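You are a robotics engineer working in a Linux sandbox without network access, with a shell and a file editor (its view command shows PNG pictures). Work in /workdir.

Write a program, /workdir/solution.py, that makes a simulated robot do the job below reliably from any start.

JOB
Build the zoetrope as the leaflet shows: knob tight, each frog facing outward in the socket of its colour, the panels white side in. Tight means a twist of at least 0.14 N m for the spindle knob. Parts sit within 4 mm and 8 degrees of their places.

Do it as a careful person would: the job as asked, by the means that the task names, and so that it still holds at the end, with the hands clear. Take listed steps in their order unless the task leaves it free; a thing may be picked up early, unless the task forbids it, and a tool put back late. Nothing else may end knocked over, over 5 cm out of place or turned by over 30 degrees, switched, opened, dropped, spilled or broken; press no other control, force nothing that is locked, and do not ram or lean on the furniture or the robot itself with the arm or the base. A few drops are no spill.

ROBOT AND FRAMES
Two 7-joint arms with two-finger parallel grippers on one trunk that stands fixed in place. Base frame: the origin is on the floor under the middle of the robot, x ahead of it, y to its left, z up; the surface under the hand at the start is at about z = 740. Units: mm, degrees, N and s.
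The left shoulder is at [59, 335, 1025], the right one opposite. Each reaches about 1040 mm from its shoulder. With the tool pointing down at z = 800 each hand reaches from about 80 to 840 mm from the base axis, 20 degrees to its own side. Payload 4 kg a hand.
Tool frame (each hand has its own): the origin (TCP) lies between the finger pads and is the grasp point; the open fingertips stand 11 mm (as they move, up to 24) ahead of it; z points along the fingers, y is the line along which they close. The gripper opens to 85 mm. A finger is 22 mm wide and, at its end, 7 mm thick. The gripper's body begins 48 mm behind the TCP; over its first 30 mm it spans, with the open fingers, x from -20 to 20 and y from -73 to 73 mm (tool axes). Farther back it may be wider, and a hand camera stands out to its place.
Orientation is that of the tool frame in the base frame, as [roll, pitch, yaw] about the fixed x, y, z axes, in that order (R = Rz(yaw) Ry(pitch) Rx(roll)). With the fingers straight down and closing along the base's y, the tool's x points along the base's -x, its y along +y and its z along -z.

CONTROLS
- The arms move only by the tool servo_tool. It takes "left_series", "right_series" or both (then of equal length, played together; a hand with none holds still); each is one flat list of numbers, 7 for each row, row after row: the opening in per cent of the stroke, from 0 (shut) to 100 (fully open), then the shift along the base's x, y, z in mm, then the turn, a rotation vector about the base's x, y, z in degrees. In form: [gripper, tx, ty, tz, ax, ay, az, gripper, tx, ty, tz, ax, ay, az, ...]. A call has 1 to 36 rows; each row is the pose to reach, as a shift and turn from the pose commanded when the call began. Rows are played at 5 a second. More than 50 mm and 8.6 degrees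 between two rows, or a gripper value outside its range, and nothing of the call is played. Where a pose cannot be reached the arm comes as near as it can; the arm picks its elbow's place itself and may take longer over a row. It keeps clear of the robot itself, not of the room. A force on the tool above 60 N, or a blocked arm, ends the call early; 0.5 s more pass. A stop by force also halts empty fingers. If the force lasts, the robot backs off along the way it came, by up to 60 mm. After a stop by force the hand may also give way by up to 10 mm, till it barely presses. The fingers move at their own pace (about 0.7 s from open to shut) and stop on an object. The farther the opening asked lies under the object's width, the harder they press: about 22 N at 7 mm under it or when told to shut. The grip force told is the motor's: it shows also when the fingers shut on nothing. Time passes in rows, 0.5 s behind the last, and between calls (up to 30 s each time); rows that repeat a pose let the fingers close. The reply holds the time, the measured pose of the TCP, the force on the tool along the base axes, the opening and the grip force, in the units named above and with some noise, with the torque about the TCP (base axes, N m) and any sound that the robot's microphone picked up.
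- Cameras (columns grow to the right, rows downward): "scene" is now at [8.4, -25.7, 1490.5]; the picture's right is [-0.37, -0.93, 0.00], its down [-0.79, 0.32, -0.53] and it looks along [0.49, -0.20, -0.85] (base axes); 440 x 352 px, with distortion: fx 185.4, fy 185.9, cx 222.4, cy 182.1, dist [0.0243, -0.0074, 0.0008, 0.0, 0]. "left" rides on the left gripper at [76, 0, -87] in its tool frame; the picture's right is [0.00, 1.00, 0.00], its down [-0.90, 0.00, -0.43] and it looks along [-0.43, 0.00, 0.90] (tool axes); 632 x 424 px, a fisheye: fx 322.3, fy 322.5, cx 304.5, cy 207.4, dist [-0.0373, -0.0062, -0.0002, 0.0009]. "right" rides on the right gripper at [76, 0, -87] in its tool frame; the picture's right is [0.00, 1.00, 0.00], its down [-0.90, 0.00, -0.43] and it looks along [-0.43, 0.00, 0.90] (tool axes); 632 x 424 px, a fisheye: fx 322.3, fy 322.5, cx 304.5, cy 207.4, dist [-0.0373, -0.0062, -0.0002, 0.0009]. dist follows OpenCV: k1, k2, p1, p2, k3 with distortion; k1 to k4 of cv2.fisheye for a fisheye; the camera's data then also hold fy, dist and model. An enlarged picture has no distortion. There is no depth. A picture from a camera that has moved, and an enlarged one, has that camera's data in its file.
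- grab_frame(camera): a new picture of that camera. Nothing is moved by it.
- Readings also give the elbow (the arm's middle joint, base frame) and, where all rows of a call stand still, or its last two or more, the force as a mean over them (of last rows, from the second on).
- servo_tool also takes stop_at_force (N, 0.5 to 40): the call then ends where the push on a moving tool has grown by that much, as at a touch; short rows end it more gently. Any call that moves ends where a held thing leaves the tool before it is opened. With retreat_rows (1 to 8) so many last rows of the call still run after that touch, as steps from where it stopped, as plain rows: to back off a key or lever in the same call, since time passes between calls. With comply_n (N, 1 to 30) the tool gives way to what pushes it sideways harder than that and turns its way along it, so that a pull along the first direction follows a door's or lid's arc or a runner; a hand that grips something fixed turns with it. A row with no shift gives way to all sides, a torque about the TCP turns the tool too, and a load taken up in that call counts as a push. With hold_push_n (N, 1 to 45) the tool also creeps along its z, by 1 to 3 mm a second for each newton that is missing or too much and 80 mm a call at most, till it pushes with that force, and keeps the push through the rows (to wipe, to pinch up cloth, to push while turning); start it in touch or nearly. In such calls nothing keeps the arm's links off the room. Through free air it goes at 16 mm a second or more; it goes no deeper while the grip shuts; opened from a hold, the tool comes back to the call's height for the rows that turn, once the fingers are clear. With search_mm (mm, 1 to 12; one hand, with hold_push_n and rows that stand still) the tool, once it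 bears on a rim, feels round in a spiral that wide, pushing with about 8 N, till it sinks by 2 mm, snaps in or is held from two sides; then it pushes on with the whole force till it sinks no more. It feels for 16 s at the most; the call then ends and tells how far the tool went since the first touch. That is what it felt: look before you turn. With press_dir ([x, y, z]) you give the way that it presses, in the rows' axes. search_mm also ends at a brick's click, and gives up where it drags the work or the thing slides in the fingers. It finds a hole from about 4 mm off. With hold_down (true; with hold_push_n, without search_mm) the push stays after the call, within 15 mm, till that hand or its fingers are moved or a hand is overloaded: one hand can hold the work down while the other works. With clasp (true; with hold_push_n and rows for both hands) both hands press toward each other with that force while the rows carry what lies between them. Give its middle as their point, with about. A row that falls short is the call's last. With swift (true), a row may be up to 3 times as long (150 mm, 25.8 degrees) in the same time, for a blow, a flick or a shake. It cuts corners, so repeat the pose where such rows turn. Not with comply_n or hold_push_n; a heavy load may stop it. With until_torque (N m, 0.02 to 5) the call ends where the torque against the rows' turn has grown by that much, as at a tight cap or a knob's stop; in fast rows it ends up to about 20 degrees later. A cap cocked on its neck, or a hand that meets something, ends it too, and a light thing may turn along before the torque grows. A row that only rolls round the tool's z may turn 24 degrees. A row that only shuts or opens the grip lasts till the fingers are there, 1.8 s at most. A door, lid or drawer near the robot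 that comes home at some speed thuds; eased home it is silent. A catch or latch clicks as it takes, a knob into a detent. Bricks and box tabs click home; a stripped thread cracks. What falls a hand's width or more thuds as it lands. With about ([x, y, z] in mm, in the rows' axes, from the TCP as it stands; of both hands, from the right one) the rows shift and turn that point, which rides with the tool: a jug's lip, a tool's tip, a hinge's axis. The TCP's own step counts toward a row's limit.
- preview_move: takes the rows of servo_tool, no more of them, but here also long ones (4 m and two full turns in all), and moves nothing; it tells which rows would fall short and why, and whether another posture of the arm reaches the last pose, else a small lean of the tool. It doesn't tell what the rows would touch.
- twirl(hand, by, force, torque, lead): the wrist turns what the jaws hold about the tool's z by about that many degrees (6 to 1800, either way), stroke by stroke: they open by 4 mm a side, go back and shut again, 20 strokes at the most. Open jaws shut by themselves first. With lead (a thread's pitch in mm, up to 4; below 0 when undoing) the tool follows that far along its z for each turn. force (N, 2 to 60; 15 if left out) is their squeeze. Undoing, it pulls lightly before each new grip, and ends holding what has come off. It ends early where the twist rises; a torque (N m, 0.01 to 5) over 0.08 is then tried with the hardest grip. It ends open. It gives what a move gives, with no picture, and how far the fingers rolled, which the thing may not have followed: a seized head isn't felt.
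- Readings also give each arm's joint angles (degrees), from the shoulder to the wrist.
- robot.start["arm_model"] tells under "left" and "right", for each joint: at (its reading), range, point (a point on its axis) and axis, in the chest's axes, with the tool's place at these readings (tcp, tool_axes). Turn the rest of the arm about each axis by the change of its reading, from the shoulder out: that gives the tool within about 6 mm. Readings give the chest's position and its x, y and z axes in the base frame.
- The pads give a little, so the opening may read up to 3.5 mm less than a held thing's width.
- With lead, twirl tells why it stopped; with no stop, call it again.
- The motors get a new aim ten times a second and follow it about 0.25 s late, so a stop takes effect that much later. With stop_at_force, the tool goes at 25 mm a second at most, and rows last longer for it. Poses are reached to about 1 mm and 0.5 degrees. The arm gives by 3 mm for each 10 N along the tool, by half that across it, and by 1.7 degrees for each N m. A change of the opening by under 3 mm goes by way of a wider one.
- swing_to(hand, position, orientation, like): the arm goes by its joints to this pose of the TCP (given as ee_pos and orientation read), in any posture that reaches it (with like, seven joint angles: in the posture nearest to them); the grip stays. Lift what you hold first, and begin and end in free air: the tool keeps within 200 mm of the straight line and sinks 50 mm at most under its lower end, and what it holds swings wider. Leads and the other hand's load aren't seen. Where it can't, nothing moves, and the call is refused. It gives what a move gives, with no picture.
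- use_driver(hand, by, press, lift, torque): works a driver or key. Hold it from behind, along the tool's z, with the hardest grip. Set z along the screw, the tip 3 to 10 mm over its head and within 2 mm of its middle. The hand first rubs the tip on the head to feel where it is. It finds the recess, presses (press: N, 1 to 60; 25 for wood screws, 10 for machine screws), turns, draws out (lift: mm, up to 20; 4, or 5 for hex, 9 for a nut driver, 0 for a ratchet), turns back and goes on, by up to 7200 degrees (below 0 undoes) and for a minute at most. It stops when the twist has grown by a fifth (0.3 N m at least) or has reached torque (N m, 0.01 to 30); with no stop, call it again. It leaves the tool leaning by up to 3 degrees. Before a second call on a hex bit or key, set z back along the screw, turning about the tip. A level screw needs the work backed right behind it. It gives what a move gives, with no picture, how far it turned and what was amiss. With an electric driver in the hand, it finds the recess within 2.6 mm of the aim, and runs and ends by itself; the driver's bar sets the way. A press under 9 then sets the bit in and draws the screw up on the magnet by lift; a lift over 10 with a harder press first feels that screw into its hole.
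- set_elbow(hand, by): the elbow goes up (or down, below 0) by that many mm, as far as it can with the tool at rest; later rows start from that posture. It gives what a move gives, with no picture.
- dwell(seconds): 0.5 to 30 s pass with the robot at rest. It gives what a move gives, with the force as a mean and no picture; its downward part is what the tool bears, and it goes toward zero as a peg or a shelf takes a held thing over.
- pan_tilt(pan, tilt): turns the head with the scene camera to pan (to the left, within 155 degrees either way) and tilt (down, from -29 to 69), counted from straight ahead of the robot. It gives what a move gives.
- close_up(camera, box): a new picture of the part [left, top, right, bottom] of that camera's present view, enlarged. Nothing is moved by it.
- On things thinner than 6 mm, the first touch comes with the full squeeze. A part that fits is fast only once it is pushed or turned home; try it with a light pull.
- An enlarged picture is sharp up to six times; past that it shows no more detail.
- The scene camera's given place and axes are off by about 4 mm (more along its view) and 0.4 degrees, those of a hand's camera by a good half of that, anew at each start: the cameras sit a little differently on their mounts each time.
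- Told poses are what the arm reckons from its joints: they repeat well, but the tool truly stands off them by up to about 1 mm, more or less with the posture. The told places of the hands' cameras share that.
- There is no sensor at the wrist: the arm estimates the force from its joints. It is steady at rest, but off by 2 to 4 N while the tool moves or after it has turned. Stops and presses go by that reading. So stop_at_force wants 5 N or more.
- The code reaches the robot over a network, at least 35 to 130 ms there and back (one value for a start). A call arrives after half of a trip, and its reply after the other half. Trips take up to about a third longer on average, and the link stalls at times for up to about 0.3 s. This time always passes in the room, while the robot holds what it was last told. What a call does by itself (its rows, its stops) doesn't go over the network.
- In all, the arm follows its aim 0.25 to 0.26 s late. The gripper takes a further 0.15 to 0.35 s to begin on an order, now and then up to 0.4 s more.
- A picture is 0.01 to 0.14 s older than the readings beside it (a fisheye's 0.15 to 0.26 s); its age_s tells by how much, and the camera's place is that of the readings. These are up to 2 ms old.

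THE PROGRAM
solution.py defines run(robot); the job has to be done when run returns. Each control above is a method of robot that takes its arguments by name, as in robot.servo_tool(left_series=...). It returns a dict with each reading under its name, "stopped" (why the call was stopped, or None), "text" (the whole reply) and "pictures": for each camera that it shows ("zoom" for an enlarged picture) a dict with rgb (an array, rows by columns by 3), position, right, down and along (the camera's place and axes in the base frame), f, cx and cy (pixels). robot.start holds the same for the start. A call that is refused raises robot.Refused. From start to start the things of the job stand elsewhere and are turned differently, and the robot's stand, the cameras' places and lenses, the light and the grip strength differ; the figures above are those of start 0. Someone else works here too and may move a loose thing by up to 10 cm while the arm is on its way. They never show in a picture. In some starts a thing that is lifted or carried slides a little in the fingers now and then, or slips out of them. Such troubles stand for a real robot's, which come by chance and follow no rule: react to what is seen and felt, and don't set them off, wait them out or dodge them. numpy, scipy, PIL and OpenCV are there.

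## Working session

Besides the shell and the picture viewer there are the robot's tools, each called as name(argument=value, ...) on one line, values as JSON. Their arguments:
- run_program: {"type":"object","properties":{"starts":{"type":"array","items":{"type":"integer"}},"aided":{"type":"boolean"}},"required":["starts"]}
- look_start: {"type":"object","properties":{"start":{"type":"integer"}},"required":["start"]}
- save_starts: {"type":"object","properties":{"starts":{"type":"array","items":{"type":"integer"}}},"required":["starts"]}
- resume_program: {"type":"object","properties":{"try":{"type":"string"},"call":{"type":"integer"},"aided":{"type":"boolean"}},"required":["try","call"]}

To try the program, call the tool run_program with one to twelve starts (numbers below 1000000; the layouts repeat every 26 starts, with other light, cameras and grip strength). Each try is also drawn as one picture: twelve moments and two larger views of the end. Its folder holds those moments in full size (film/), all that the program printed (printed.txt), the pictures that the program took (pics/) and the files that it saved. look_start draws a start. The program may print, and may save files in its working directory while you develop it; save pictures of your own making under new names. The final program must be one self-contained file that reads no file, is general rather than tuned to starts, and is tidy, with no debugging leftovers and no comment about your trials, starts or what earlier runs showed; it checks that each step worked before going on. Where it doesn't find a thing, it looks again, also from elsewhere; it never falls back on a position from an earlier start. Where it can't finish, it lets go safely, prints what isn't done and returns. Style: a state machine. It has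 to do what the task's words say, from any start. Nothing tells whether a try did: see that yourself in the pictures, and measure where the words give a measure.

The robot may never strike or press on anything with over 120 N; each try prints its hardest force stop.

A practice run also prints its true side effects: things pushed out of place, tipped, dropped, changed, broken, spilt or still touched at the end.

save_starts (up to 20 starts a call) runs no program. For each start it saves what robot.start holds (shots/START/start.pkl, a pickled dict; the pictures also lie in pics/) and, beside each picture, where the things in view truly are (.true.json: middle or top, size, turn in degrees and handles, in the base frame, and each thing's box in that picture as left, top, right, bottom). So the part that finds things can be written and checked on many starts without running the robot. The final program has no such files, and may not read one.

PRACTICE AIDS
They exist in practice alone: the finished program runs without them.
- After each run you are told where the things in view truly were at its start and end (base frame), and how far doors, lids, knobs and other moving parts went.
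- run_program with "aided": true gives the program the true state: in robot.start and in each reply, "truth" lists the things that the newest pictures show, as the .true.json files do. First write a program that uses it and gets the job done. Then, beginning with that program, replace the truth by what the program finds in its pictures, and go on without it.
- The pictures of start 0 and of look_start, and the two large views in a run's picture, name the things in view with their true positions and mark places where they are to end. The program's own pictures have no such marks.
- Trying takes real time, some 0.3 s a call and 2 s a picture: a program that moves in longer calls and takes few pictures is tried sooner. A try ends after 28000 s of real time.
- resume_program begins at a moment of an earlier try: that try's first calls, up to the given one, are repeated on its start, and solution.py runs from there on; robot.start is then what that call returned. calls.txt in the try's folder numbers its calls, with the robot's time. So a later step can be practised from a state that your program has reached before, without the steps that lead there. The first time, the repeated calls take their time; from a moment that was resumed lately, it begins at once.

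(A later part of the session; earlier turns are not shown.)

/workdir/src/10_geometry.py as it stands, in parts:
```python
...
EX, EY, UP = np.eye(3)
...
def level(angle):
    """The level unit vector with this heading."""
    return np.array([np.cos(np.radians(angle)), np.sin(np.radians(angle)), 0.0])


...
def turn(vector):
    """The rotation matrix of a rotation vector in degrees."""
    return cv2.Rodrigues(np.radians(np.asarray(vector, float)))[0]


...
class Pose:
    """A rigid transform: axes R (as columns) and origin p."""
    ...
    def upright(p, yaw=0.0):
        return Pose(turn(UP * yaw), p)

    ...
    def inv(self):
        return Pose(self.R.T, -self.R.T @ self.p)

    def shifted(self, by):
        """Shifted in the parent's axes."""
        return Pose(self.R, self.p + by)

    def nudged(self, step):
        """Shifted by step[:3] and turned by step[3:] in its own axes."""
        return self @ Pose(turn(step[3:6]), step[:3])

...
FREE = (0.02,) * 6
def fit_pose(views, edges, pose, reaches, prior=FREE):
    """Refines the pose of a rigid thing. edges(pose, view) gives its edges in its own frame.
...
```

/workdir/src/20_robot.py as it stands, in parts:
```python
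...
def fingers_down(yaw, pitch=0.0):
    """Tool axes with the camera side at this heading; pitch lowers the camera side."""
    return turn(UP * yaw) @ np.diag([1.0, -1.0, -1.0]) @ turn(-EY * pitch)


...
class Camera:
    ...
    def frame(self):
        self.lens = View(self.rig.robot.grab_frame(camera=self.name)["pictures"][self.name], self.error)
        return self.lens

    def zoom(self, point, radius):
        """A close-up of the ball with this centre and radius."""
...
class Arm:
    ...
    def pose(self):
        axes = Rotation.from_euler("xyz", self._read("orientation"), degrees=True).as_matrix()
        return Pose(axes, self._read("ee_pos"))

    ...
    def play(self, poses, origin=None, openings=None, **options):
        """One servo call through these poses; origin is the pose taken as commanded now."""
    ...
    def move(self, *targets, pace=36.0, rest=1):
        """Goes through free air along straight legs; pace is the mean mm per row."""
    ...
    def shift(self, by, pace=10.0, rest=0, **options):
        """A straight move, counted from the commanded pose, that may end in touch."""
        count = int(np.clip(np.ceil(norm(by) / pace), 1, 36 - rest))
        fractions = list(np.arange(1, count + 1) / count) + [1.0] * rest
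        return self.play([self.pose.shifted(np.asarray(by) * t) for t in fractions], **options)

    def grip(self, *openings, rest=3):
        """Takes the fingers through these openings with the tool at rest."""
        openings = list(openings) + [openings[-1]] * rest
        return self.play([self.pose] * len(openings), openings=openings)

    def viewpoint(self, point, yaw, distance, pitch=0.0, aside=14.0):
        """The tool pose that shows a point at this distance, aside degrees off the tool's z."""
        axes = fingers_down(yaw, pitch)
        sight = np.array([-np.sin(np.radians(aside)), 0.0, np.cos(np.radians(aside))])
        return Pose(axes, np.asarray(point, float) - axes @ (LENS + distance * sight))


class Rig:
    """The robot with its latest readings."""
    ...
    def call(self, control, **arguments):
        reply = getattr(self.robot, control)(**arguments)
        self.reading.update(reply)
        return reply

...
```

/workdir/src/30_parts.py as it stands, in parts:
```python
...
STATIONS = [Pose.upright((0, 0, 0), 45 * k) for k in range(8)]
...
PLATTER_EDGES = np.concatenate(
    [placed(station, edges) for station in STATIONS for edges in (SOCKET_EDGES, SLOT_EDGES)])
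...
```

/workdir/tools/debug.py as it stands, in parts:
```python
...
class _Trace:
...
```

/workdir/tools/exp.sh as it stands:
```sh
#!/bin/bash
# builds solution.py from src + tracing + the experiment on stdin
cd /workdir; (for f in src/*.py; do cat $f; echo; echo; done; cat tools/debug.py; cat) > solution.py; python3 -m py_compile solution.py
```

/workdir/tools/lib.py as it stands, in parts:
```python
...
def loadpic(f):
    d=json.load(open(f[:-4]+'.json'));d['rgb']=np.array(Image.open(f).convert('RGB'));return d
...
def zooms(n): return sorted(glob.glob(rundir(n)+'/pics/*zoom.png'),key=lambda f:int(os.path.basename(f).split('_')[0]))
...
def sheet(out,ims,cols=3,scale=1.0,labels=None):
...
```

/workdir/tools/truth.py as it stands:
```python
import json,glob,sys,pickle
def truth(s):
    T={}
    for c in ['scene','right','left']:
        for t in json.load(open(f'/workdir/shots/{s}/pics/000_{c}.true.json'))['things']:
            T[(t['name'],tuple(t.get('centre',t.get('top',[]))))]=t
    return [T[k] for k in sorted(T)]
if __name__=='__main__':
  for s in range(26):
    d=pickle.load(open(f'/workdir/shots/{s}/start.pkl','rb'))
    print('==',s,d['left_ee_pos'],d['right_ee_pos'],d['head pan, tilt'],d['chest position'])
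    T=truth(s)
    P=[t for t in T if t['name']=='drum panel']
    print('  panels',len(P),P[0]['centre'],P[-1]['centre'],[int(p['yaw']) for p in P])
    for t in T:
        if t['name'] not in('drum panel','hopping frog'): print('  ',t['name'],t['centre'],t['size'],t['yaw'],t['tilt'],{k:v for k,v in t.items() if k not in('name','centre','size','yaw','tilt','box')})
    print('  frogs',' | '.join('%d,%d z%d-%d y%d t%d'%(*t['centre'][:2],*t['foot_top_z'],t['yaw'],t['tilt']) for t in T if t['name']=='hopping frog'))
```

View /workdir/pics/a.png

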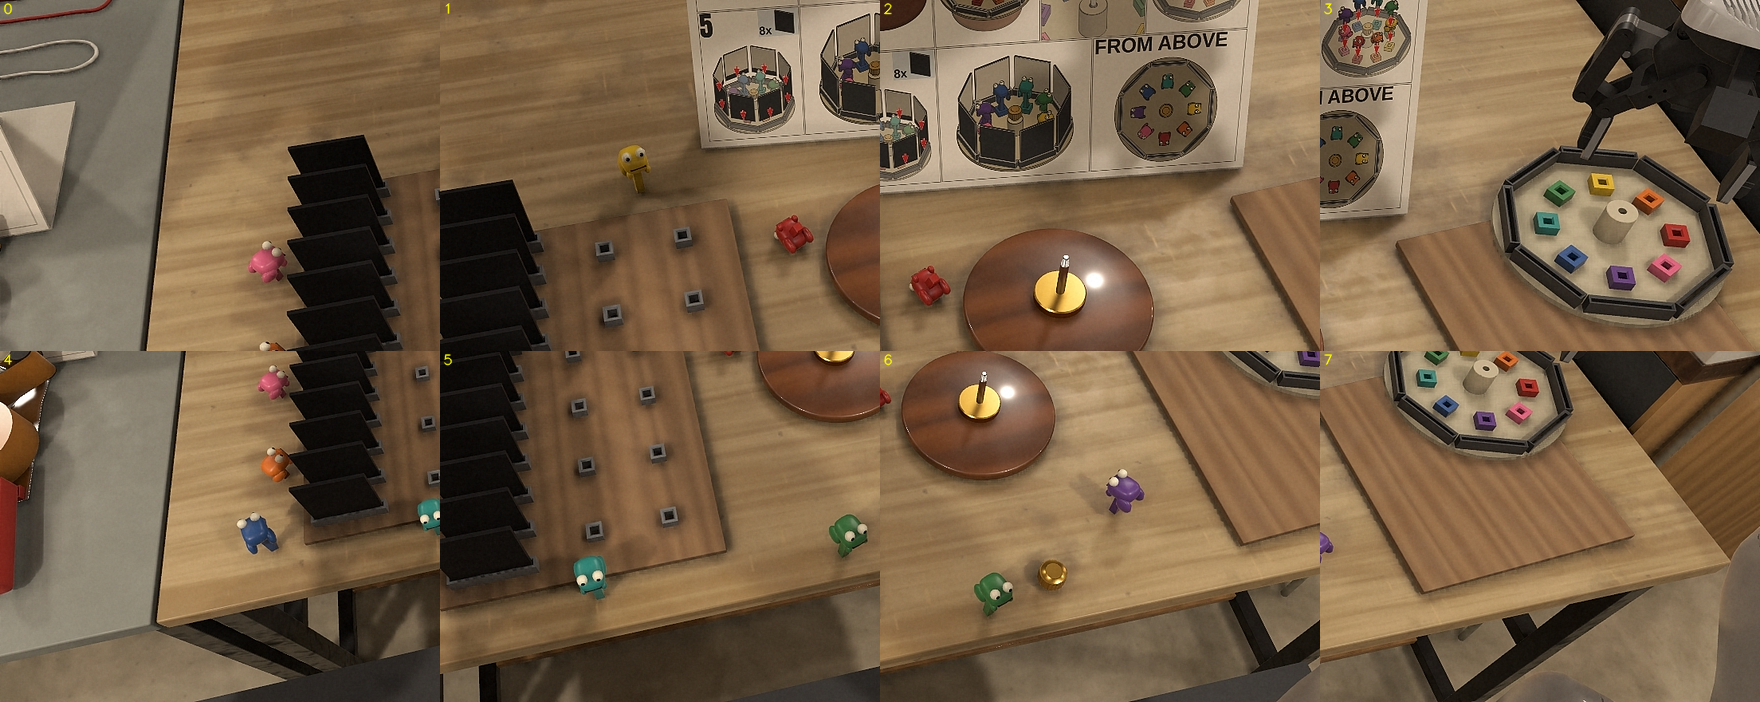

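View /workdir/pics/b.png

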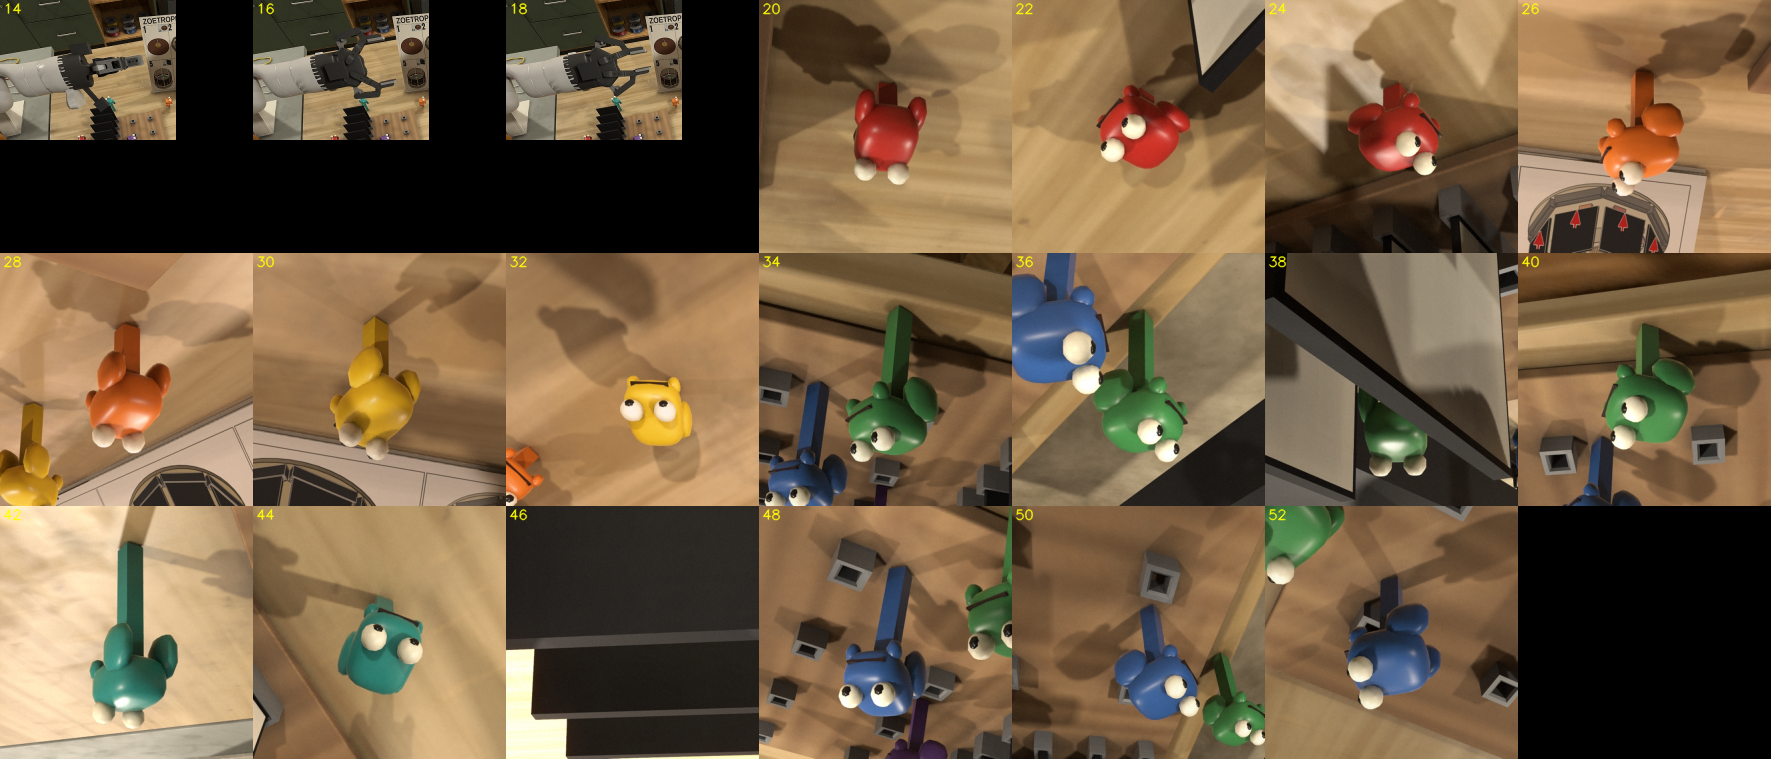

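```bash
cd /workdir && grep -n "platter\|foot" runs/009_start8/printed.txt | head -20; sed -n '/^def run/,$p' runs/009_start8/solution.py; cd tools; python3 -c "
from truth import *
for t in truth(8): print(t['name'],t['centre'],t['size'],t['yaw'],t['foot_top_z'])
for s in (1,5,18,23,24):
  for t in truth(s):
    if t['tilt']>5: print(s,t)
"; python3 fit4.py | tail -8
```

```text
12:foot [ 407.5 -211.1  740.4] 0.76
15:platter [ 496.1 -568.4  750.8] 166.15276303892907 0.2074607806683845 0.980561555075594
def run(robot):
    rig=Rig(_Trace(robot));L,R=rig.arms['left'],rig.arms['right']
    for a in (L,R): a.camera.error,sh=mount_error(a.camera.lens,a.pose,85.)
    yaw=90
    K=np.array([583,-393,762.])
    for y,p in ((90,0),(90,40),(0,15),(-60,35)):
        R.move(R.viewpoint(K,y,200,p,20),rest=2);R.camera.zoom(K,30)
    foot=Pose(p=[406,-210,740])
    R.move(R.viewpoint(foot.p+UP*50,yaw,220),rest=2)
    v=R.camera.zoom(foot.p+UP*30,95)
    foot,sh=fit_pose([v],foot_edges,foot,(3,2,1,.6),(0,0,.5,30,30,30));print('foot',foot.p,sh)
    P=Pose.upright([495,-567,751],166)
    R.move(R.viewpoint(P.p,yaw,270),rest=2)
    v=R.camera.zoom(P.p,100)
    P,sh=fit_pose([v],lambda *_:PLATTER_EDGES,P,(3,2,1,.6),FREE);print('platter',P.p,P.yaw,P.tilt,sh)
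    G=Pose(fingers_down(yaw),P.p+UP*36)
    R.opening=60;R.move(G.shifted(UP*40),G,pace=25);R.settle(G)
    R.grip(0,rest=4)
    R.move(G.shifted(UP*110),pace=20,rest=3)
    v=R.camera.zoom(R.pose([0,0,25]),100)
    H,sh=fit_pose([v],lambda *_:PLATTER_EDGES,P.shifted(UP*110),(3,2,1,.6),FREE);print('held',H.p,H.yaw,H.tilt,sh)
    H=R.pose.inv()@H
    T=Pose.upright(foot.p+UP*120,P.yaw)@H.inv()
    R.move(T,pace=25);T=T.shifted(-UP*32);R.move(T,pace=15);R.settle(T)
    v=R.camera.zoom(R.pose([0,0,25]),100)
    H2,sh=fit_pose([v],lambda *_:PLATTER_EDGES,R.pose@H,(2,1,.6),FREE);print('held',H2.p,H2.yaw,H2.tilt,sh)
    R.shift(-UP*20,pace=3,stop_at_force=8)
    R.shift(-UP*42,pace=5,stop_at_force=10)
    print('at',(R.pose@H).p)
    R.camera.frame()
    if (R.pose@H).p[2]<776:
        R.grip(60);R.move(R.pose.shifted(UP*120))
        v=R.camera.zoom(foot.p+UP*40,100)
        H2,sh=fit_pose([v],lambda *_:PLATTER_EDGES,Pose.upright(foot.p+UP*32,P.yaw),(3,2,1,.6),FREE);print('set',H2.p,H2.yaw,H2.tilt,sh)
drum panel [351.0, 189.0, 801.0] [76.0, 4.0, 100.0] -93.0 [751.0, 851.0]
drum panel [389.0, 187.0, 801.0] [76.0, 4.0, 100.0] -93.0 [751.0, 851.0]
drum panel [427.0, 185.0, 801.0] [76.0, 4.0, 100.0] -93.0 [751.0, 851.0]
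drum panel [465.0, 183.0, 801.0] [76.0, 4.0, 100.0] -93.0 [751.0, 851.0]
drum panel [503.0, 181.0, 801.0] [76.0, 4.0, 100.0] -93.0 [751.0, 851.0]
drum panel [541.0, 179.0, 801.0] [76.0, 4.0, 100.0] -93.0 [751.0, 851.0]
drum panel [579.0, 177.0, 801.0] [76.0, 4.0, 100.0] -93.0 [751.0, 851.0]
hopping frog [310.0, 65.0, 777.0] [29.0, 32.0, 75.0] -27.0 [740.0, 815.0]
hopping frog [365.0, 35.0, 787.0] [29.0, 34.0, 72.0] -50.0 [751.0, 823.0]
hopping frog [478.0, 89.0, 781.0] [29.0, 35.0, 60.0] 6.0 [751.0, 811.0]
hopping frog [552.0, 284.0, 761.0] [29.0, 33.0, 43.0] 87.0 [740.0, 783.0]
hopping frog [630.0, -192.0, 773.0] [29.0, 32.0, 65.0] 58.0 [740.0, 805.0]
hopping frog [640.0, -94.0, 767.0] [29.0, 32.0, 53.0] -5.0 [740.0, 793.0]
hopping frog [687.0, 148.0, 779.0] [29.0, 33.0, 79.0] 126.0 [740.0, 819.0]
zoetrope foot [406.0, -210.0, 781.0] [176.0, 176.0, 82.0] -66.0 [740.0, 822.0]
zoetrope platter [495.0, -567.0, 771.0] [238.0, 238.0, 40.0] -104.0 [751.0, 791.0]
1 {'name': 'hopping frog', 'centre': [552.0, 62.0, 754.0], 'size': [29.0, 33.0, 79.0], 'yaw': -105.0, 'tilt': 92, 'foot_top_z': [736.0, 771.0], 'box': [150, 153, 183, 216]}
5 {'name': 'hopping frog', 'centre': [548.0, -121.0, 757.0], 'size': [29.0, 33.0, 43.0], 'yaw': -64.0, 'tilt': 157, 'foot_top_z': [730.0, 783.0], 'box': [23, 147, 51, 177]}
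18 {'name': 'hopping frog', 'centre': [549.0, -7.0, 761.0], 'size': [29.0, 34.0, 72.0], 'yaw': 73.0, 'tilt': 111, 'foot_top_z': [732.0, 790.0], 'box': [128, 146, 152, 198]}
23 {'name': 'hopping frog', 'centre': [374.0, -57.0, 758.0], 'size': [29.0, 32.0, 65.0], 'yaw': -105.0, 'tilt': 97, 'foot_top_z': [737.0, 778.0], 'box': [52, 66, 83, 115]}
24 {'name': 'hopping frog', 'centre': [327.0, -348.0, 752.0], 'size': [29.0, 33.0, 79.0], 'yaw': -169.0, 'tilt': 78, 'foot_top_z': [728.0, 776.0], 'box': [38, 102, 71, 131]}
24 {'name': 'hopping frog', 'centre': [330.0, -223.0, 756.0], 'size': [29.0, 32.0, 53.0], 'yaw': -169.0, 'tilt': 93, 'foot_top_z': [739.0, 773.0], 'box': [87, 96, 124, 124]}
24 {'name': 'hopping frog', 'centre': [334.0, -183.0, 753.0], 'size': [29.0, 35.0, 60.0], 'yaw': 144.0, 'tilt': 74, 'foot_top_z': [727.0, 779.0], 'box': [113, 90, 156, 130]}
24 {'name': 'hopping frog', 'centre': [348.0, -301.0, 758.0], 'size': [29.0, 32.0, 75.0], 'yaw': 0.0, 'tilt': 99, 'foot_top_z': [736.0, 780.0], 'box': [50, 115, 89, 142]}
0.6 0.08087117212110363
{'a': 15.33, 'b': 12.36, 'c': 9.46, 'p': 3.2, 'pz': 2.9, 'ex': 8.03, 'ey': 7.02, 'ez': 10.71, 'er': 4.73, 'fx': 10.47, 'fy': 9.01, 'fz': -7.94, 'fa': 3.79, 'fb': 2.84, 'fc': 4.48, 'lx': -8.96, 'ly': 10.5, 'lz': -9.33, 'la': 8.95, 'lb': 4.23, 'lc': 9.27, 'sx': -0.89, 'sw': 4.02}
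red [553.17 283.35 766.68  -2.9   26.74  -0.19] leg c -8.896867997119728 -6.80298241576132 r 8.943866664269452 6.720104149998198
orange [641.69 -94.39 776.57 -94.98  35.4   14.02] leg c -9.285027460176005 -8.355171697924087 r 8.764165246269316 7.970927049986331
yellow [ 630.64 -193.4   788.88  -32.02   47.27   12.14] leg c -9.065788126389673 -10.261393014904929 r 8.915761243923033 10.219471776399464
green [ 309.35   64.92  797.27 -117.01   58.43    6.19] leg c -8.915650941653753 -10.410081831305947 r 8.87859142236058 10.634567179303861
teal [688.09 148.61 802.51  36.04  63.45  -0.14] leg c -8.889623381808244 -10.273108054441488 r 9.115060398871766 10.13630263474477
blue [ 364.09   35.27  809.57 -139.92   56.95   -6.03] leg c -8.687839936729667 -10.209856674285849 r 9.060177241240238 10.28111938321213
```

```bash
cd /workdir && tools/exp.sh <<'EOF'
def run(robot):
    rig=Rig(_Trace(robot));L,R=rig.arms['left'],rig.arms['right']
    R.camera.error=Pose().nudged([1.36,.79,-2.92,-.07,.03,-.19])
    L.camera.error=Pose().nudged([-1.56,1.39,-1.51,0,.27,.12])
    R.opening=50;R.move(R.pose.shifted(UP*90),rest=2)
    P=Pose.upright([407.4,-211,772],166)
    def look(a,P,re=(5,3,2,1,.6)):
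        v=a.camera.zoom(P.p+UP*10,100)
        P,sh=fit_pose([v],lambda *_:PLATTER_EDGES,P,re,FREE);print('platter',P.p,round(P.yaw,2),round(P.tilt,2),sh);return P
    P=look(R,P)
    G=Pose(fingers_down(R.pose.yaw),P.p+UP*52)
    R.opening=42;R.move(G.shifted(UP*45),G,pace=15);R.grip(28,rest=3)
    R.play([Pose(turn(-UP*a)@R.pose.R,R.pose.p) for a in (3,8,14,20)])
    R.play([Pose(turn(-UP*a)@R.pose.R,R.pose.p) for a in (3,8,14,20,26,32,37,40,40)])
    R.grip(42,rest=2);R.move(R.pose.shifted(UP*100),rest=2)
    P=look(R,Pose.upright(P.p,P.yaw-60))
    R.move(Pose(fingers_down(140),[380,-540,1050]))
    def frog(c,yaw,ln,k,rel,deep):
        F=Pose.upright(np.array(c)-level(yaw)*.9,yaw);print('FROG',k,F.p,yaw)
        G=Pose(fingers_down(yaw+rel),np.array(c)+UP*(24-deep))
        L.opening=50
        L.move(L.viewpoint(c,yaw+rel,230,0,0),rest=2);L.camera.zoom(F.p,45)
        L.move(G.shifted(UP*45),rest=2,pace=25);L.camera.zoom(F.p-UP*10,35)
        L.move(G,pace=12,rest=2);L.camera.zoom(F.p-UP*10,30)
        L.grip(40,34,28,22,15,0,rest=2);L.camera.zoom(F.p-UP*10,30)
        H=L.pose.inv()@F
        T=Pose.upright(P.p,P.yaw)@STATIONS[k]@Pose(p=[66,0,17+ln+8])@H.inv()
        L.move(Pose(G.R,np.r_[G.p[:2],950]),Pose(T.R,np.r_[T.p[:2],940]),T,rest=2,pace=30)
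        L.camera.zoom((L.pose@H)([0,0,-ln*.5]),45)
        L.play([T.shifted(UP*3),T.shifted(-UP*3)])
        L.shift(-UP*22,pace=2,stop_at_force=6)
        print('tip',P.inv()((L.pose@H)([0,0,-ln])))
        rig.call('dwell',seconds=.5);print(rig.reading['left_contact_force'],rig.reading['left_ee_pos'])
        L.camera.zoom((L.pose@H)([0,0,-ln*.5]),45)
        L.shift(-UP*6,pace=1,stop_at_force=8)
        print('tip',P.inv()((L.pose@H)([0,0,-ln])))
        c=(L.pose@H)([0,0,-ln*.5])
        L.grip(L.width+10,rest=3);L.move(L.pose.shifted(UP*50),pace=15,rest=2);L.camera.zoom(c,45)
        L.move(Pose(T.R,np.r_[T.p[:2],940]))
    frog([309.35,64.92,798.3],-117,58.4,3,0,5)
    frog([478+.2,89-1.5,751+46],-84,46,6,90,6)
    frog([553.17,283.35,766.7],-2.9,26.7,0,0,5)
    G=Pose(fingers_down(87),[351,189,851-20+24])
    L.opening=22
    L.move(Pose(G.R,[351,189,950]),rest=2);L.camera.zoom([351,189,830],70);L.camera.frame()
    L.move(G.shifted(UP*35),rest=2);L.camera.zoom([351,189,840],55)
    L.move(G,pace=10);L.grip(12,0,rest=3);L.camera.zoom([351,189,840],55)
    H=L.pose.inv()@Pose.upright([351,189,751],177)
    L.shift(UP*24,pace=4,rest=2)
    T=Pose.upright(P.p,P.yaw)@STATIONS[0]@Pose(p=[106,0,22+8])@H.inv()
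    L.move(Pose(G.R,np.r_[G.p[:2],975]),Pose(T.R,np.r_[T.p[:2],975]),T,rest=2,pace=30)
    L.camera.zoom((L.pose@H)([0,0,60]),70);L.camera.frame()
    L.play([T.shifted(UP*3),T.shifted(-UP*3)])
    L.shift(-UP*26,pace=2,stop_at_force=6)
    print('tip',P.inv()((L.pose@H).p))
    L.shift(-UP*6,pace=1,stop_at_force=8)
    print('tip',P.inv()((L.pose@H).p));c=(L.pose@H)([0,0,60])
    L.camera.zoom(c,70)
    L.grip(18,rest=3);L.move(L.pose.shifted(UP*60),pace=15,rest=2);L.camera.zoom(c,70)
    rig.head.frame();rig.head.zoom(P.p+UP*40,130)
EOF
```

```text
(no output)
```

resume_program(try="010_start8", call=71)

```text
start 8: the program crashed; ended at 339 s after 33 calls; force stops 0; side effects: none; picture: runs/011_start8/film.png
truly, at the start (base frame, mm): zoetrope foot middle [406.0, -210.0, 781.0], turned -66.0 degrees; zoetrope platter middle [495.0, -567.0, 771.0], turned -104.0 degrees; hopping frog middle [552.0, 284.0, 761.0], turned 87.0 degrees; drum panel middle [351.0, 189.0, 801.0], turned -93.0 degrees; hopping frog middle [640.0, -94.0, 767.0], turned -5.0 degrees; drum panel middle [389.0, 187.0, 801.0], turned -93.0 degrees; hopping frog middle [630.0, -192.0, 773.0], turned 58.0 degrees; drum panel middle [427.0, 185.0, 801.0], turned -93.0 degrees; hopping frog middle [310.0, 65.0, 777.0], turned -27.0 degrees; drum panel middle [465.0, 183.0, 801.0], turned -93.0 degrees; hopping frog middle [687.0, 148.0, 779.0], turned 126.0 degrees; drum panel middle [503.0, 181.0, 801.0], turned -93.0 degrees; hopping frog middle [365.0, 35.0, 787.0], turned -50.0 degrees; drum panel middle [541.0, 179.0, 801.0], turned -93.0 degrees; hopping frog middle [478.0, 89.0, 781.0], turned 6.0 degrees; drum panel middle [579.0, 177.0, 801.0], turned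 -93.0 degrees
truly, at the end (base frame, mm): zoetrope platter middle [407.0, -210.0, 792.0], turned -164.0 degrees; hopping frog middle [552.0, 284.0, 761.0], turned 87.0 degrees; drum panel middle [351.0, 189.0, 801.0], turned -93.0 degrees; hopping frog middle [640.0, -94.0, 767.0], turned -5.0 degrees; drum panel middle [389.0, 187.0, 801.0], turned -93.0 degrees; hopping frog middle [630.0, -192.0, 773.0], turned 58.0 degrees; drum panel middle [427.0, 185.0, 801.0], turned -93.0 degrees; hopping frog middle [375.0, -268.0, 815.0], turned -29.0 degrees; drum panel middle [465.0, 183.0, 801.0], turned -93.0 degrees; hopping frog middle [687.0, 148.0, 779.0], turned 126.0 degrees; drum panel middle [503.0, 181.0, 801.0], turned -93.0 degrees; hopping frog middle [365.0, 35.0, 787.0], turned -50.0 degrees; drum panel middle [541.0, 179.0, 801.0], turned -93.0 degrees; hopping frog middle [478.0, 89.0, 781.0], turned 6.0 degrees; drum panel middle [579.0, 177.0, 801.0], turned -93.0 degrees; hopping frog middle [383.0, 297.0, 764.0], turned 128.0 degrees
_up left z4
  #22 t322.2 w33 servo l [309.6,65.3,816.5] [-179.9,0.1,-117.0] F[0.7,-1.6,1.0] T-0.28 w26.0/30.0 q[29,30,-22,119,21,33,49]  
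  #23 close_up left z5
  #24 t325.1 w36 servo l [342.4,-102.8,945.2] [179.9,0.2,-117.9] F[-0.6,-0.8,0.3] T-0.14 w26.0/30.7 q[40,36,-28,79,17,69,47]  
  #25 t327.9 w38 servo l [375.1,-269.1,873.6] [-179.9,0.1,-118.7] F[-0.3,-1.9,-0.5] T-0.04 w26.0/30.9 q[55,62,-23,37,21,82,48]  
  #26 close_up left z6
  #27 t329.0 w40 servo l [375.3,-268.6,871.6] [-179.9,0.1,-119.2] F[0.1,-0.5,0.6] T0.02 w26.0/30.1 q[55,62,-24,38,21,82,49]  
  #28 t331.8 w43 servo l [375.3,-268.0,855.0] [-179.9,0.1,-119.2] F[-0.1,0.6,1.6] T0.02 w26.0/30.4 q[55,63,-23,40,21,79,48] {'stop_at_force': 6} {'stopped': "stopped in row 11 (left hand): the force on the tool changed by as much as was asked; the commanded pose now lies on the row's line,as far along as the tool got",'stopped in row 11 (left hand)': "the force on the tool changed by as much as was asked; the commanded pose now lies on the row's line,as far along as the tool got"}
tip [-46.4  46.2   6.6]
  #29 t332.9 w44 dwell r [380.1,-539.7,1050.2] [-179.7,0.0,140.1] F[0.9,0.7,-0.8] T0.04 w42.3/0.1 q[-37,10,-5,93,1,75,172] {'seconds': 0.5} 
[0.1, 0.4, 1.9] [375.1, -268.1, 854.8]
  #30 close_up left z7
  #31 t334.7 w47 servo l [375.1,-268.3,853.9] [-179.9,0.2,-119.2] F[0.0,1.4,7.4] T0.03 w26.0/30.4 q[55,63,-23,40,21,79,48] {'stop_at_force': 8} 
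tip [-46.5  46.4   5.5]
  #32 t336.9 w49 servo l [375.1,-268.1,854.3] [-179.9,0.1,-119.2] F[-0.1,-0.6,-0.3] T-0.03 w36.1/0.1 q[55,63,-23,40,21,79,48]  
  #33 t338.7 w50 servo l [374.3,-268.0,898.0] [-179.9,0.1,-119.3] F[-0.6,0.3,-1.3] T0.0 w36.1/0.0 q[56,61,-23,35,21,85,49]  
Traceback (most recent call last):
  File "solution.py", line 633, in run
    frog([309.35,64.92,798.3],-117,58.4,3,0,5)
    ~~~~^^^^^^^^^^^^^^^^^^^^^^^^^^^^^^^^^^^^^^
  File "solution.py", line 631, in frog
    L.grip(L.width+10,rest=3);L.move(L.pose.shifted(UP*50),pace=15,rest=2);L.camera.zoom(c,45)
                              ~~~~~~^^^^^^^^^^^^^^^^^^^^^^^^^^^^^^^^^^^^^^
  File "solution.py", line 452, in move
    raise Setback(f"the {self.side} arm fell short by {distance:.0f} mm and {angle:.0f} degrees")
<run_path>.Setback: the left arm fell short by 6 mm and 0 degrees
```

```bash
cd /workdir && head -26 runs/011_start8/printed.txt | cut -c1-200; cd tools; python3 -c "
from lib import *
Z=zooms(11);print(Z)
sheet('a',[loadpic(z)['rgb'] for z in Z[-8:]],4,.7)"
```

```text
  #1 grab_frame left z-1
  #2 grab_frame right z-1
  #3 grab_frame scene z-1
  #4 t285.4 w4 servo r [407.5,-210.7,938.4] [179.3,-1.3,-140.3] F[1.3,1.3,-1.2] T-0.04 w50.1/0.1 q[57,20,50,110,-18,59,-138]  
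  #5 close_up right z0
platter [ 405.7 -210.4  772.2] 165.64 0.26 0.9259259259259259
  #6 t287.9 w7 servo r [405.3,-210.5,823.7] [179.8,-0.2,-140.3] F[1.0,0.9,0.1] T0.07 w42.0/0.2 q[48,32,40,120,-33,39,-125]  
  #7 t289.7 w8 servo r [405.8,-211.0,823.9] [180.0,0.0,-140.4] F[3.4,-0.2,-0.1] T-0.07 w31.9/18.3 q[48,31,40,120,-33,39,-125]  
  #8 t291.1 w10 servo r [405.8,-210.6,823.9] [-179.9,-0.1,-160.4] F[3.3,2.1,-0.8] T-0.04 w31.9/18.0 q[52,33,46,120,-37,41,-141]  
  #9 t293.4 w12 servo r [405.8,-210.0,823.8] [180.0,0.0,159.7] F[3.8,3.7,-2.2] T0.02 w31.9/18.2 q[61,41,63,121,-50,50,-168]  
  #10 t295.0 w13 servo r [405.8,-210.0,823.8] [180.0,0.0,159.7] F[3.1,3.8,-2.3] T0.02 w42.3/0.1 q[61,41,63,121,-50,50,-168]  
  #11 t299.9 w16 servo r [406.0,-210.2,855.0] [179.8,0.0,-88.1] F[-0.7,0.1,0.4] T0.11 w42.3/0.0 q[46,26,36,118,-23,42,-82]  
  #12 t304.4 w19 servo r [405.3,-210.3,898.9] [179.9,0.0,68.6] F[-0.5,-0.8,-0.6] T0.07 w42.3/0.1 q[17,18,-1,114,0,46,48]  
  #13 t309.0 w21 servo r [405.3,-210.3,923.8] [179.7,0.1,159.5] F[2.0,1.7,-1.8] T-0.29 w42.3/0.0 q[0,18,-23,111,8,51,131]  
  #14 close_up right z1
platter [ 407.  -210.2  771.9] 106.05 0.13 0.8780487804878049
  #15 t311.9 w24 servo r [379.6,-540.0,1050.4] [-179.7,0.0,140.1] F[1.4,1.0,-0.1] T0.02 w42.3/0.1 q[-37,10,-5,93,1,75,172]  
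FROG 3 [309.8  65.7 798.3] -117
  #16 t315.1 w26 servo l [344.1,132.8,941.1] [179.9,0.1,-117.1] F[1.2,-0.5,0.6] T-0.09 w50.4/0.0 q[11,15,-28,112,8,54,72]  
  #17 close_up left z2
  #18 t317.1 w28 servo l [308.9,65.0,862.7] [-179.9,-0.3,-117.0] F[1.7,0.1,1.7] T-0.06 w50.4/0.0 q[26,25,-26,116,16,41,53]  
  #19 close_up left z3
  #20 t319.0 w30 servo l [309.5,65.3,816.4] [-179.9,0.2,-117.0] F[0.6,-1.8,1.1] T-0.25 w50.4/0.1 q[29,30,-22,119,21,33,49]  
  #21 close_up left z4
  #22 t322.2 w33 servo l [309.6,65.3,816.5] [-179.9,0.1,-117.0] F[0.7,-1.6,1.0] T-0.28 w26.0/30.0 q[29,30,-22,119,21,33,49]  
  #23 close_up left z5
['/workdir/runs/011_start8/pics/092_zoom.png', '/workdir/runs/011_start8/pics/097_zoom.png', '/workdir/runs/011_start8/pics/107_zoom.png', '/workdir/runs/011_start8/pics/110_zoom.png', '/workdir/runs/011_start8/pics/113_zoom.png', '/workdir/runs/011_start8/pics/115_zoom.png', '/workdir/runs/011_start8/pics/117_zoom.png', '/workdir/runs/011_start8/pics/120_zoom.png', '/workdir/runs/011_start8/pics/124_zoom.png']
```

View /workdir/pics/a.png

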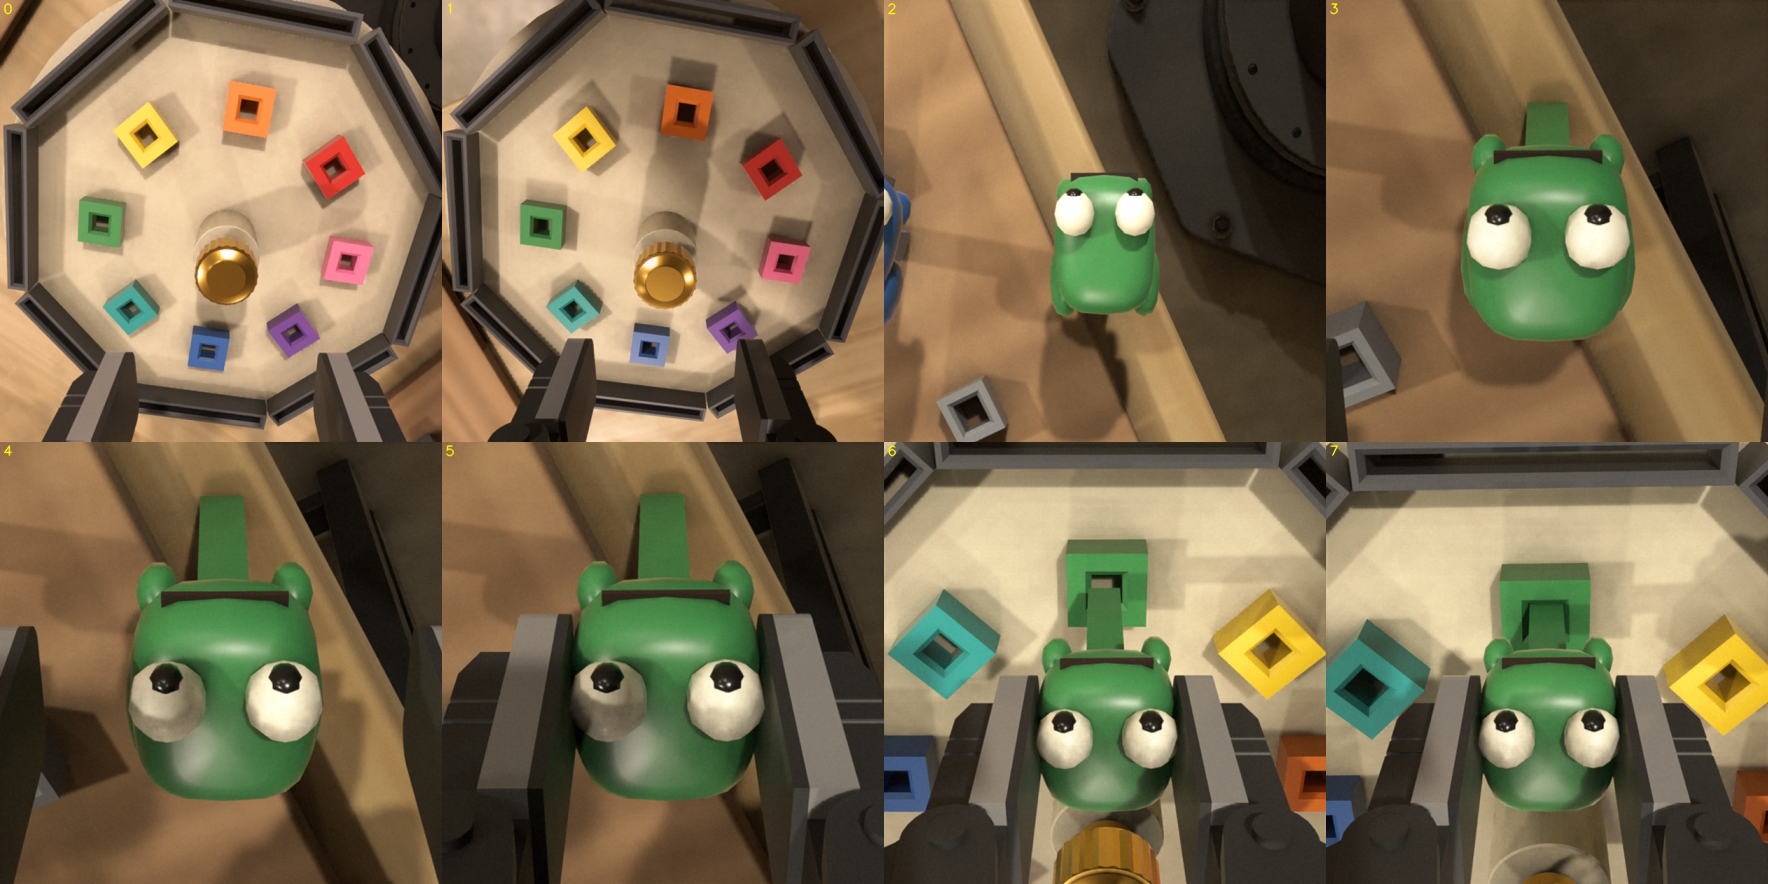

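```bash
cd /workdir && tail -12 runs/011_start8/calls.txt; tools/exp.sh <<'EOF'
def run(robot):
    rig=Rig(_Trace(robot));L,R=rig.arms['left'],rig.arms['right']
    def t(r): print('   >>',[l for l in r['text'].split('\n') if not l.startswith(('left_','right_','chest','head','time'))])
    t(L.shift(-UP*6,pace=1,stop_at_force=8))
    t(L.shift(0*UP,rest=3))
    t(L.grip(36,rest=3))
    t(L.shift(0*UP,rest=3))
    t(L.shift(10*UP,rest=3))
    t(L.shift(10*UP,rest=3))
    t(L.shift(10*UP,rest=3))
    t(L.shift(10*UP,rest=3))
    t(L.shift(10*UP,rest=3))
    t(L.shift(30*UP,rest=3))
    t(L.shift(30*UP,rest=3))
    t(L.shift(30*UP,rest=3))
EOF
```

```text
93 322.2 s servo_tool
94 322.3 s close_up
95 325.1 s servo_tool
96 327.9 s servo_tool
97 328.0 s close_up
98 329.0 s servo_tool
99 331.8 s servo_tool
100 332.9 s dwell
101 332.9 s close_up
102 334.7 s servo_tool
103 336.9 s servo_tool
104 338.7 s servo_tool
```

resume_program(try="011_start8", call=101)

```text
start 8: the program ran to its end; ended at 351 s after 15 calls; force stops 0; side effects: none; picture: runs/012_start8/film.png
truly, at the start (base frame, mm): zoetrope foot middle [406.0, -210.0, 781.0], turned -66.0 degrees; zoetrope platter middle [495.0, -567.0, 771.0], turned -104.0 degrees; hopping frog middle [552.0, 284.0, 761.0], turned 87.0 degrees; drum panel middle [351.0, 189.0, 801.0], turned -93.0 degrees; hopping frog middle [640.0, -94.0, 767.0], turned -5.0 degrees; drum panel middle [389.0, 187.0, 801.0], turned -93.0 degrees; hopping frog middle [630.0, -192.0, 773.0], turned 58.0 degrees; drum panel middle [427.0, 185.0, 801.0], turned -93.0 degrees; hopping frog middle [310.0, 65.0, 777.0], turned -27.0 degrees; drum panel middle [465.0, 183.0, 801.0], turned -93.0 degrees; hopping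 frog middle [687.0, 148.0, 779.0], turned 126.0 degrees; drum panel middle [503.0, 181.0, 801.0], turned -93.0 degrees; hopping frog middle [365.0, 35.0, 787.0], turned -50.0 degrees; drum panel middle [541.0, 179.0, 801.0], turned -93.0 degrees; hopping frog middle [478.0, 89.0, 781.0], turned 6.0 degrees; drum panel middle [579.0, 177.0, 801.0], turned -93.0 degrees
truly, at the end (base frame, mm): zoetrope platter middle [407.0, -210.0, 792.0], turned -164.0 degrees; drum panel middle [351.0, 189.0, 801.0], turned -93.0 degrees; hopping frog middle [640.0, -94.0, 767.0], turned -5.0 degrees; drum panel middle [389.0, 187.0, 801.0], turned -93.0 degrees; hopping frog middle [630.0, -192.0, 773.0], turned 58.0 degrees; drum panel middle [427.0, 185.0, 801.0], turned -93.0 degrees; hopping frog middle [375.0, -268.0, 815.0], turned -29.0 degrees; hopping frog middle [365.0, 35.0, 787.0], turned -50.0 degrees; hopping frog middle [383.0, 297.0, 764.0], turned 128.0 degrees; spindle knob middle [407.0, -210.0, 826.0], turned 39.0 degrees; platter board middle [483.0, -503.0, 745.0], turned -92.0 degrees
  #1 grab_frame left z-1
  #2 grab_frame right z-1
  #3 grab_frame scene z-1
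  #4 t335.0 w7 servo l [375.1,-268.4,850.1] [-179.9,0.2,-119.2] F[0.6,-0.1,3.4] T-0.05 w27.7/4.6 q[55,63,-23,40,21,79,48] {'stop_at_force': 8} 
   >> ["left joints allow a turn about the tool's z of: [130.0, -240.0]"]
  #5 t336.3 w9 servo l [375.2,-268.4,850.1] [-179.9,0.2,-119.2] F[0.5,-0.3,3.7] T-0.05 w27.7/4.7 q[55,63,-23,40,21,79,48]  
   >> ["left joints allow a turn about the tool's z of: [130.0, -240.0]"]
  #6 t337.9 w11 servo l [375.0,-268.4,848.2] [-179.9,0.2,-119.2] F[1.0,-1.2,0.3] T0.14 w36.1/0.1 q[55,63,-23,40,21,79,48]  
   >> ["left joints allow a turn about the tool's z of: [130.0, -240.0]"]
  #7 t339.2 w12 servo l [375.0,-268.4,848.1] [-179.9,0.2,-119.2] F[0.7,-0.9,0.1] T0.19 w36.1/0.0 q[55,63,-23,40,21,79,48]  
   >> ["left joints allow a turn about the tool's z of: [130.0, -240.0]"]
  #8 t340.6 w12 servo l [375.0,-268.0,858.3] [-179.9,0.2,-119.2] F[-0.1,-0.2,-1.0] T-0.1 w36.1/0.1 q[55,62,-23,39,21,80,48]  
   >> ["left joints allow a turn about the tool's z of: [130.0, -240.0]"]
  #9 t342.0 w13 servo l [374.4,-268.2,868.9] [-179.9,0.2,-119.2] F[0.4,0.1,-0.2] T0.05 w36.1/0.0 q[55,62,-23,38,21,81,48]  
   >> ["left joints allow a turn about the tool's z of: [130.0, -240.0]"]
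  #10 t343.3 w14 servo l [374.9,-268.4,878.3] [-179.9,0.2,-119.2] F[-0.5,-0.6,-1.1] T-0.14 w36.1/0.0 q[55,62,-23,37,21,83,49]  
   >> ["left joints allow a turn about the tool's z of: [130.0, -240.0]"]
  #11 t344.7 w15 servo l [375.1,-268.1,888.6] [-179.9,0.2,-119.2] F[-0.3,-0.5,-2.1] T-0.17 w36.1/0.0 q[55,61,-23,36,21,84,49]  
   >> ["left joints allow a turn about the tool's z of: [130.0, -240.0]"]
  #12 t346.0 w16 servo l [375.0,-267.9,898.1] [-179.9,0.2,-119.2] F[0.0,-0.6,-0.9] T-0.17 w36.1/0.0 q[56,61,-23,35,21,85,49]  
   >> ["left joints allow a turn about the tool's z of: [130.0, -240.0]"]
  #13 t347.8 w17 servo l [375.0,-268.5,928.5] [-179.9,0.2,-119.3] F[0.6,-0.8,0.0] T-0.21 w36.1/0.0 q[56,61,-23,30,20,90,50]  
   >> ["left joints allow a turn about the tool's z of: [130.0, -240.0]"]
  #14 t349.5 w18 servo l [374.8,-267.8,957.8] [-179.9,0.2,-119.3] F[-1.3,-1.2,-0.5] T-0.04 w36.1/0.0 q[57,61,-23,24,20,96,51]  
   >> ["left joints allow a turn about the tool's z of: [130.0, -230.0]"]
  #15 t351.3 w20 servo l [375.3,-268.1,988.4] [-179.9,0.2,-119.3] F[-1.0,-0.6,-0.8] T-0.22 w36.1/0.1 q[59,62,-22,13,20,104,54]  
   >> ["left joints allow a turn about the tool's z of: [120.0, -230.0]"]
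```

```bash
cd /workdir && head -16 runs/012_start8/printed.txt | cut -c1-400
```

```text
  #1 grab_frame left z-1
  #2 grab_frame right z-1
  #3 grab_frame scene z-1
  #4 t335.0 w7 servo l [375.1,-268.4,850.1] [-179.9,0.2,-119.2] F[0.6,-0.1,3.4] T-0.05 w27.7/4.6 q[55,63,-23,40,21,79,48] {'stop_at_force': 8} 
   >> ["left joints allow a turn about the tool's z of: [130.0, -240.0]"]
  #5 t336.3 w9 servo l [375.2,-268.4,850.1] [-179.9,0.2,-119.2] F[0.5,-0.3,3.7] T-0.05 w27.7/4.7 q[55,63,-23,40,21,79,48]  
   >> ["left joints allow a turn about the tool's z of: [130.0, -240.0]"]
  #6 t337.9 w11 servo l [375.0,-268.4,848.2] [-179.9,0.2,-119.2] F[1.0,-1.2,0.3] T0.14 w36.1/0.1 q[55,63,-23,40,21,79,48]  
   >> ["left joints allow a turn about the tool's z of: [130.0, -240.0]"]
  #7 t339.2 w12 servo l [375.0,-268.4,848.1] [-179.9,0.2,-119.2] F[0.7,-0.9,0.1] T0.19 w36.1/0.0 q[55,63,-23,40,21,79,48]  
   >> ["left joints allow a turn about the tool's z of: [130.0, -240.0]"]
  #8 t340.6 w12 servo l [375.0,-268.0,858.3] [-179.9,0.2,-119.2] F[-0.1,-0.2,-1.0] T-0.1 w36.1/0.1 q[55,62,-23,39,21,80,48]  
   >> ["left joints allow a turn about the tool's z of: [130.0, -240.0]"]
  #9 t342.0 w13 servo l [374.4,-268.2,868.9] [-179.9,0.2,-119.2] F[0.4,0.1,-0.2] T0.05 w36.1/0.0 q[55,62,-23,38,21,81,48]  
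   >> ["left joints allow a turn about the tool's z of: [130.0, -240.0]"]
  #10 t343.3 w14 servo l [374.9,-268.4,878.3] [-179.9,0.2,-119.2] F[-0.5,-0.6,-1.1] T-0.14 w36.1/0.0 q[55,62,-23,37,21,83,49]  
```

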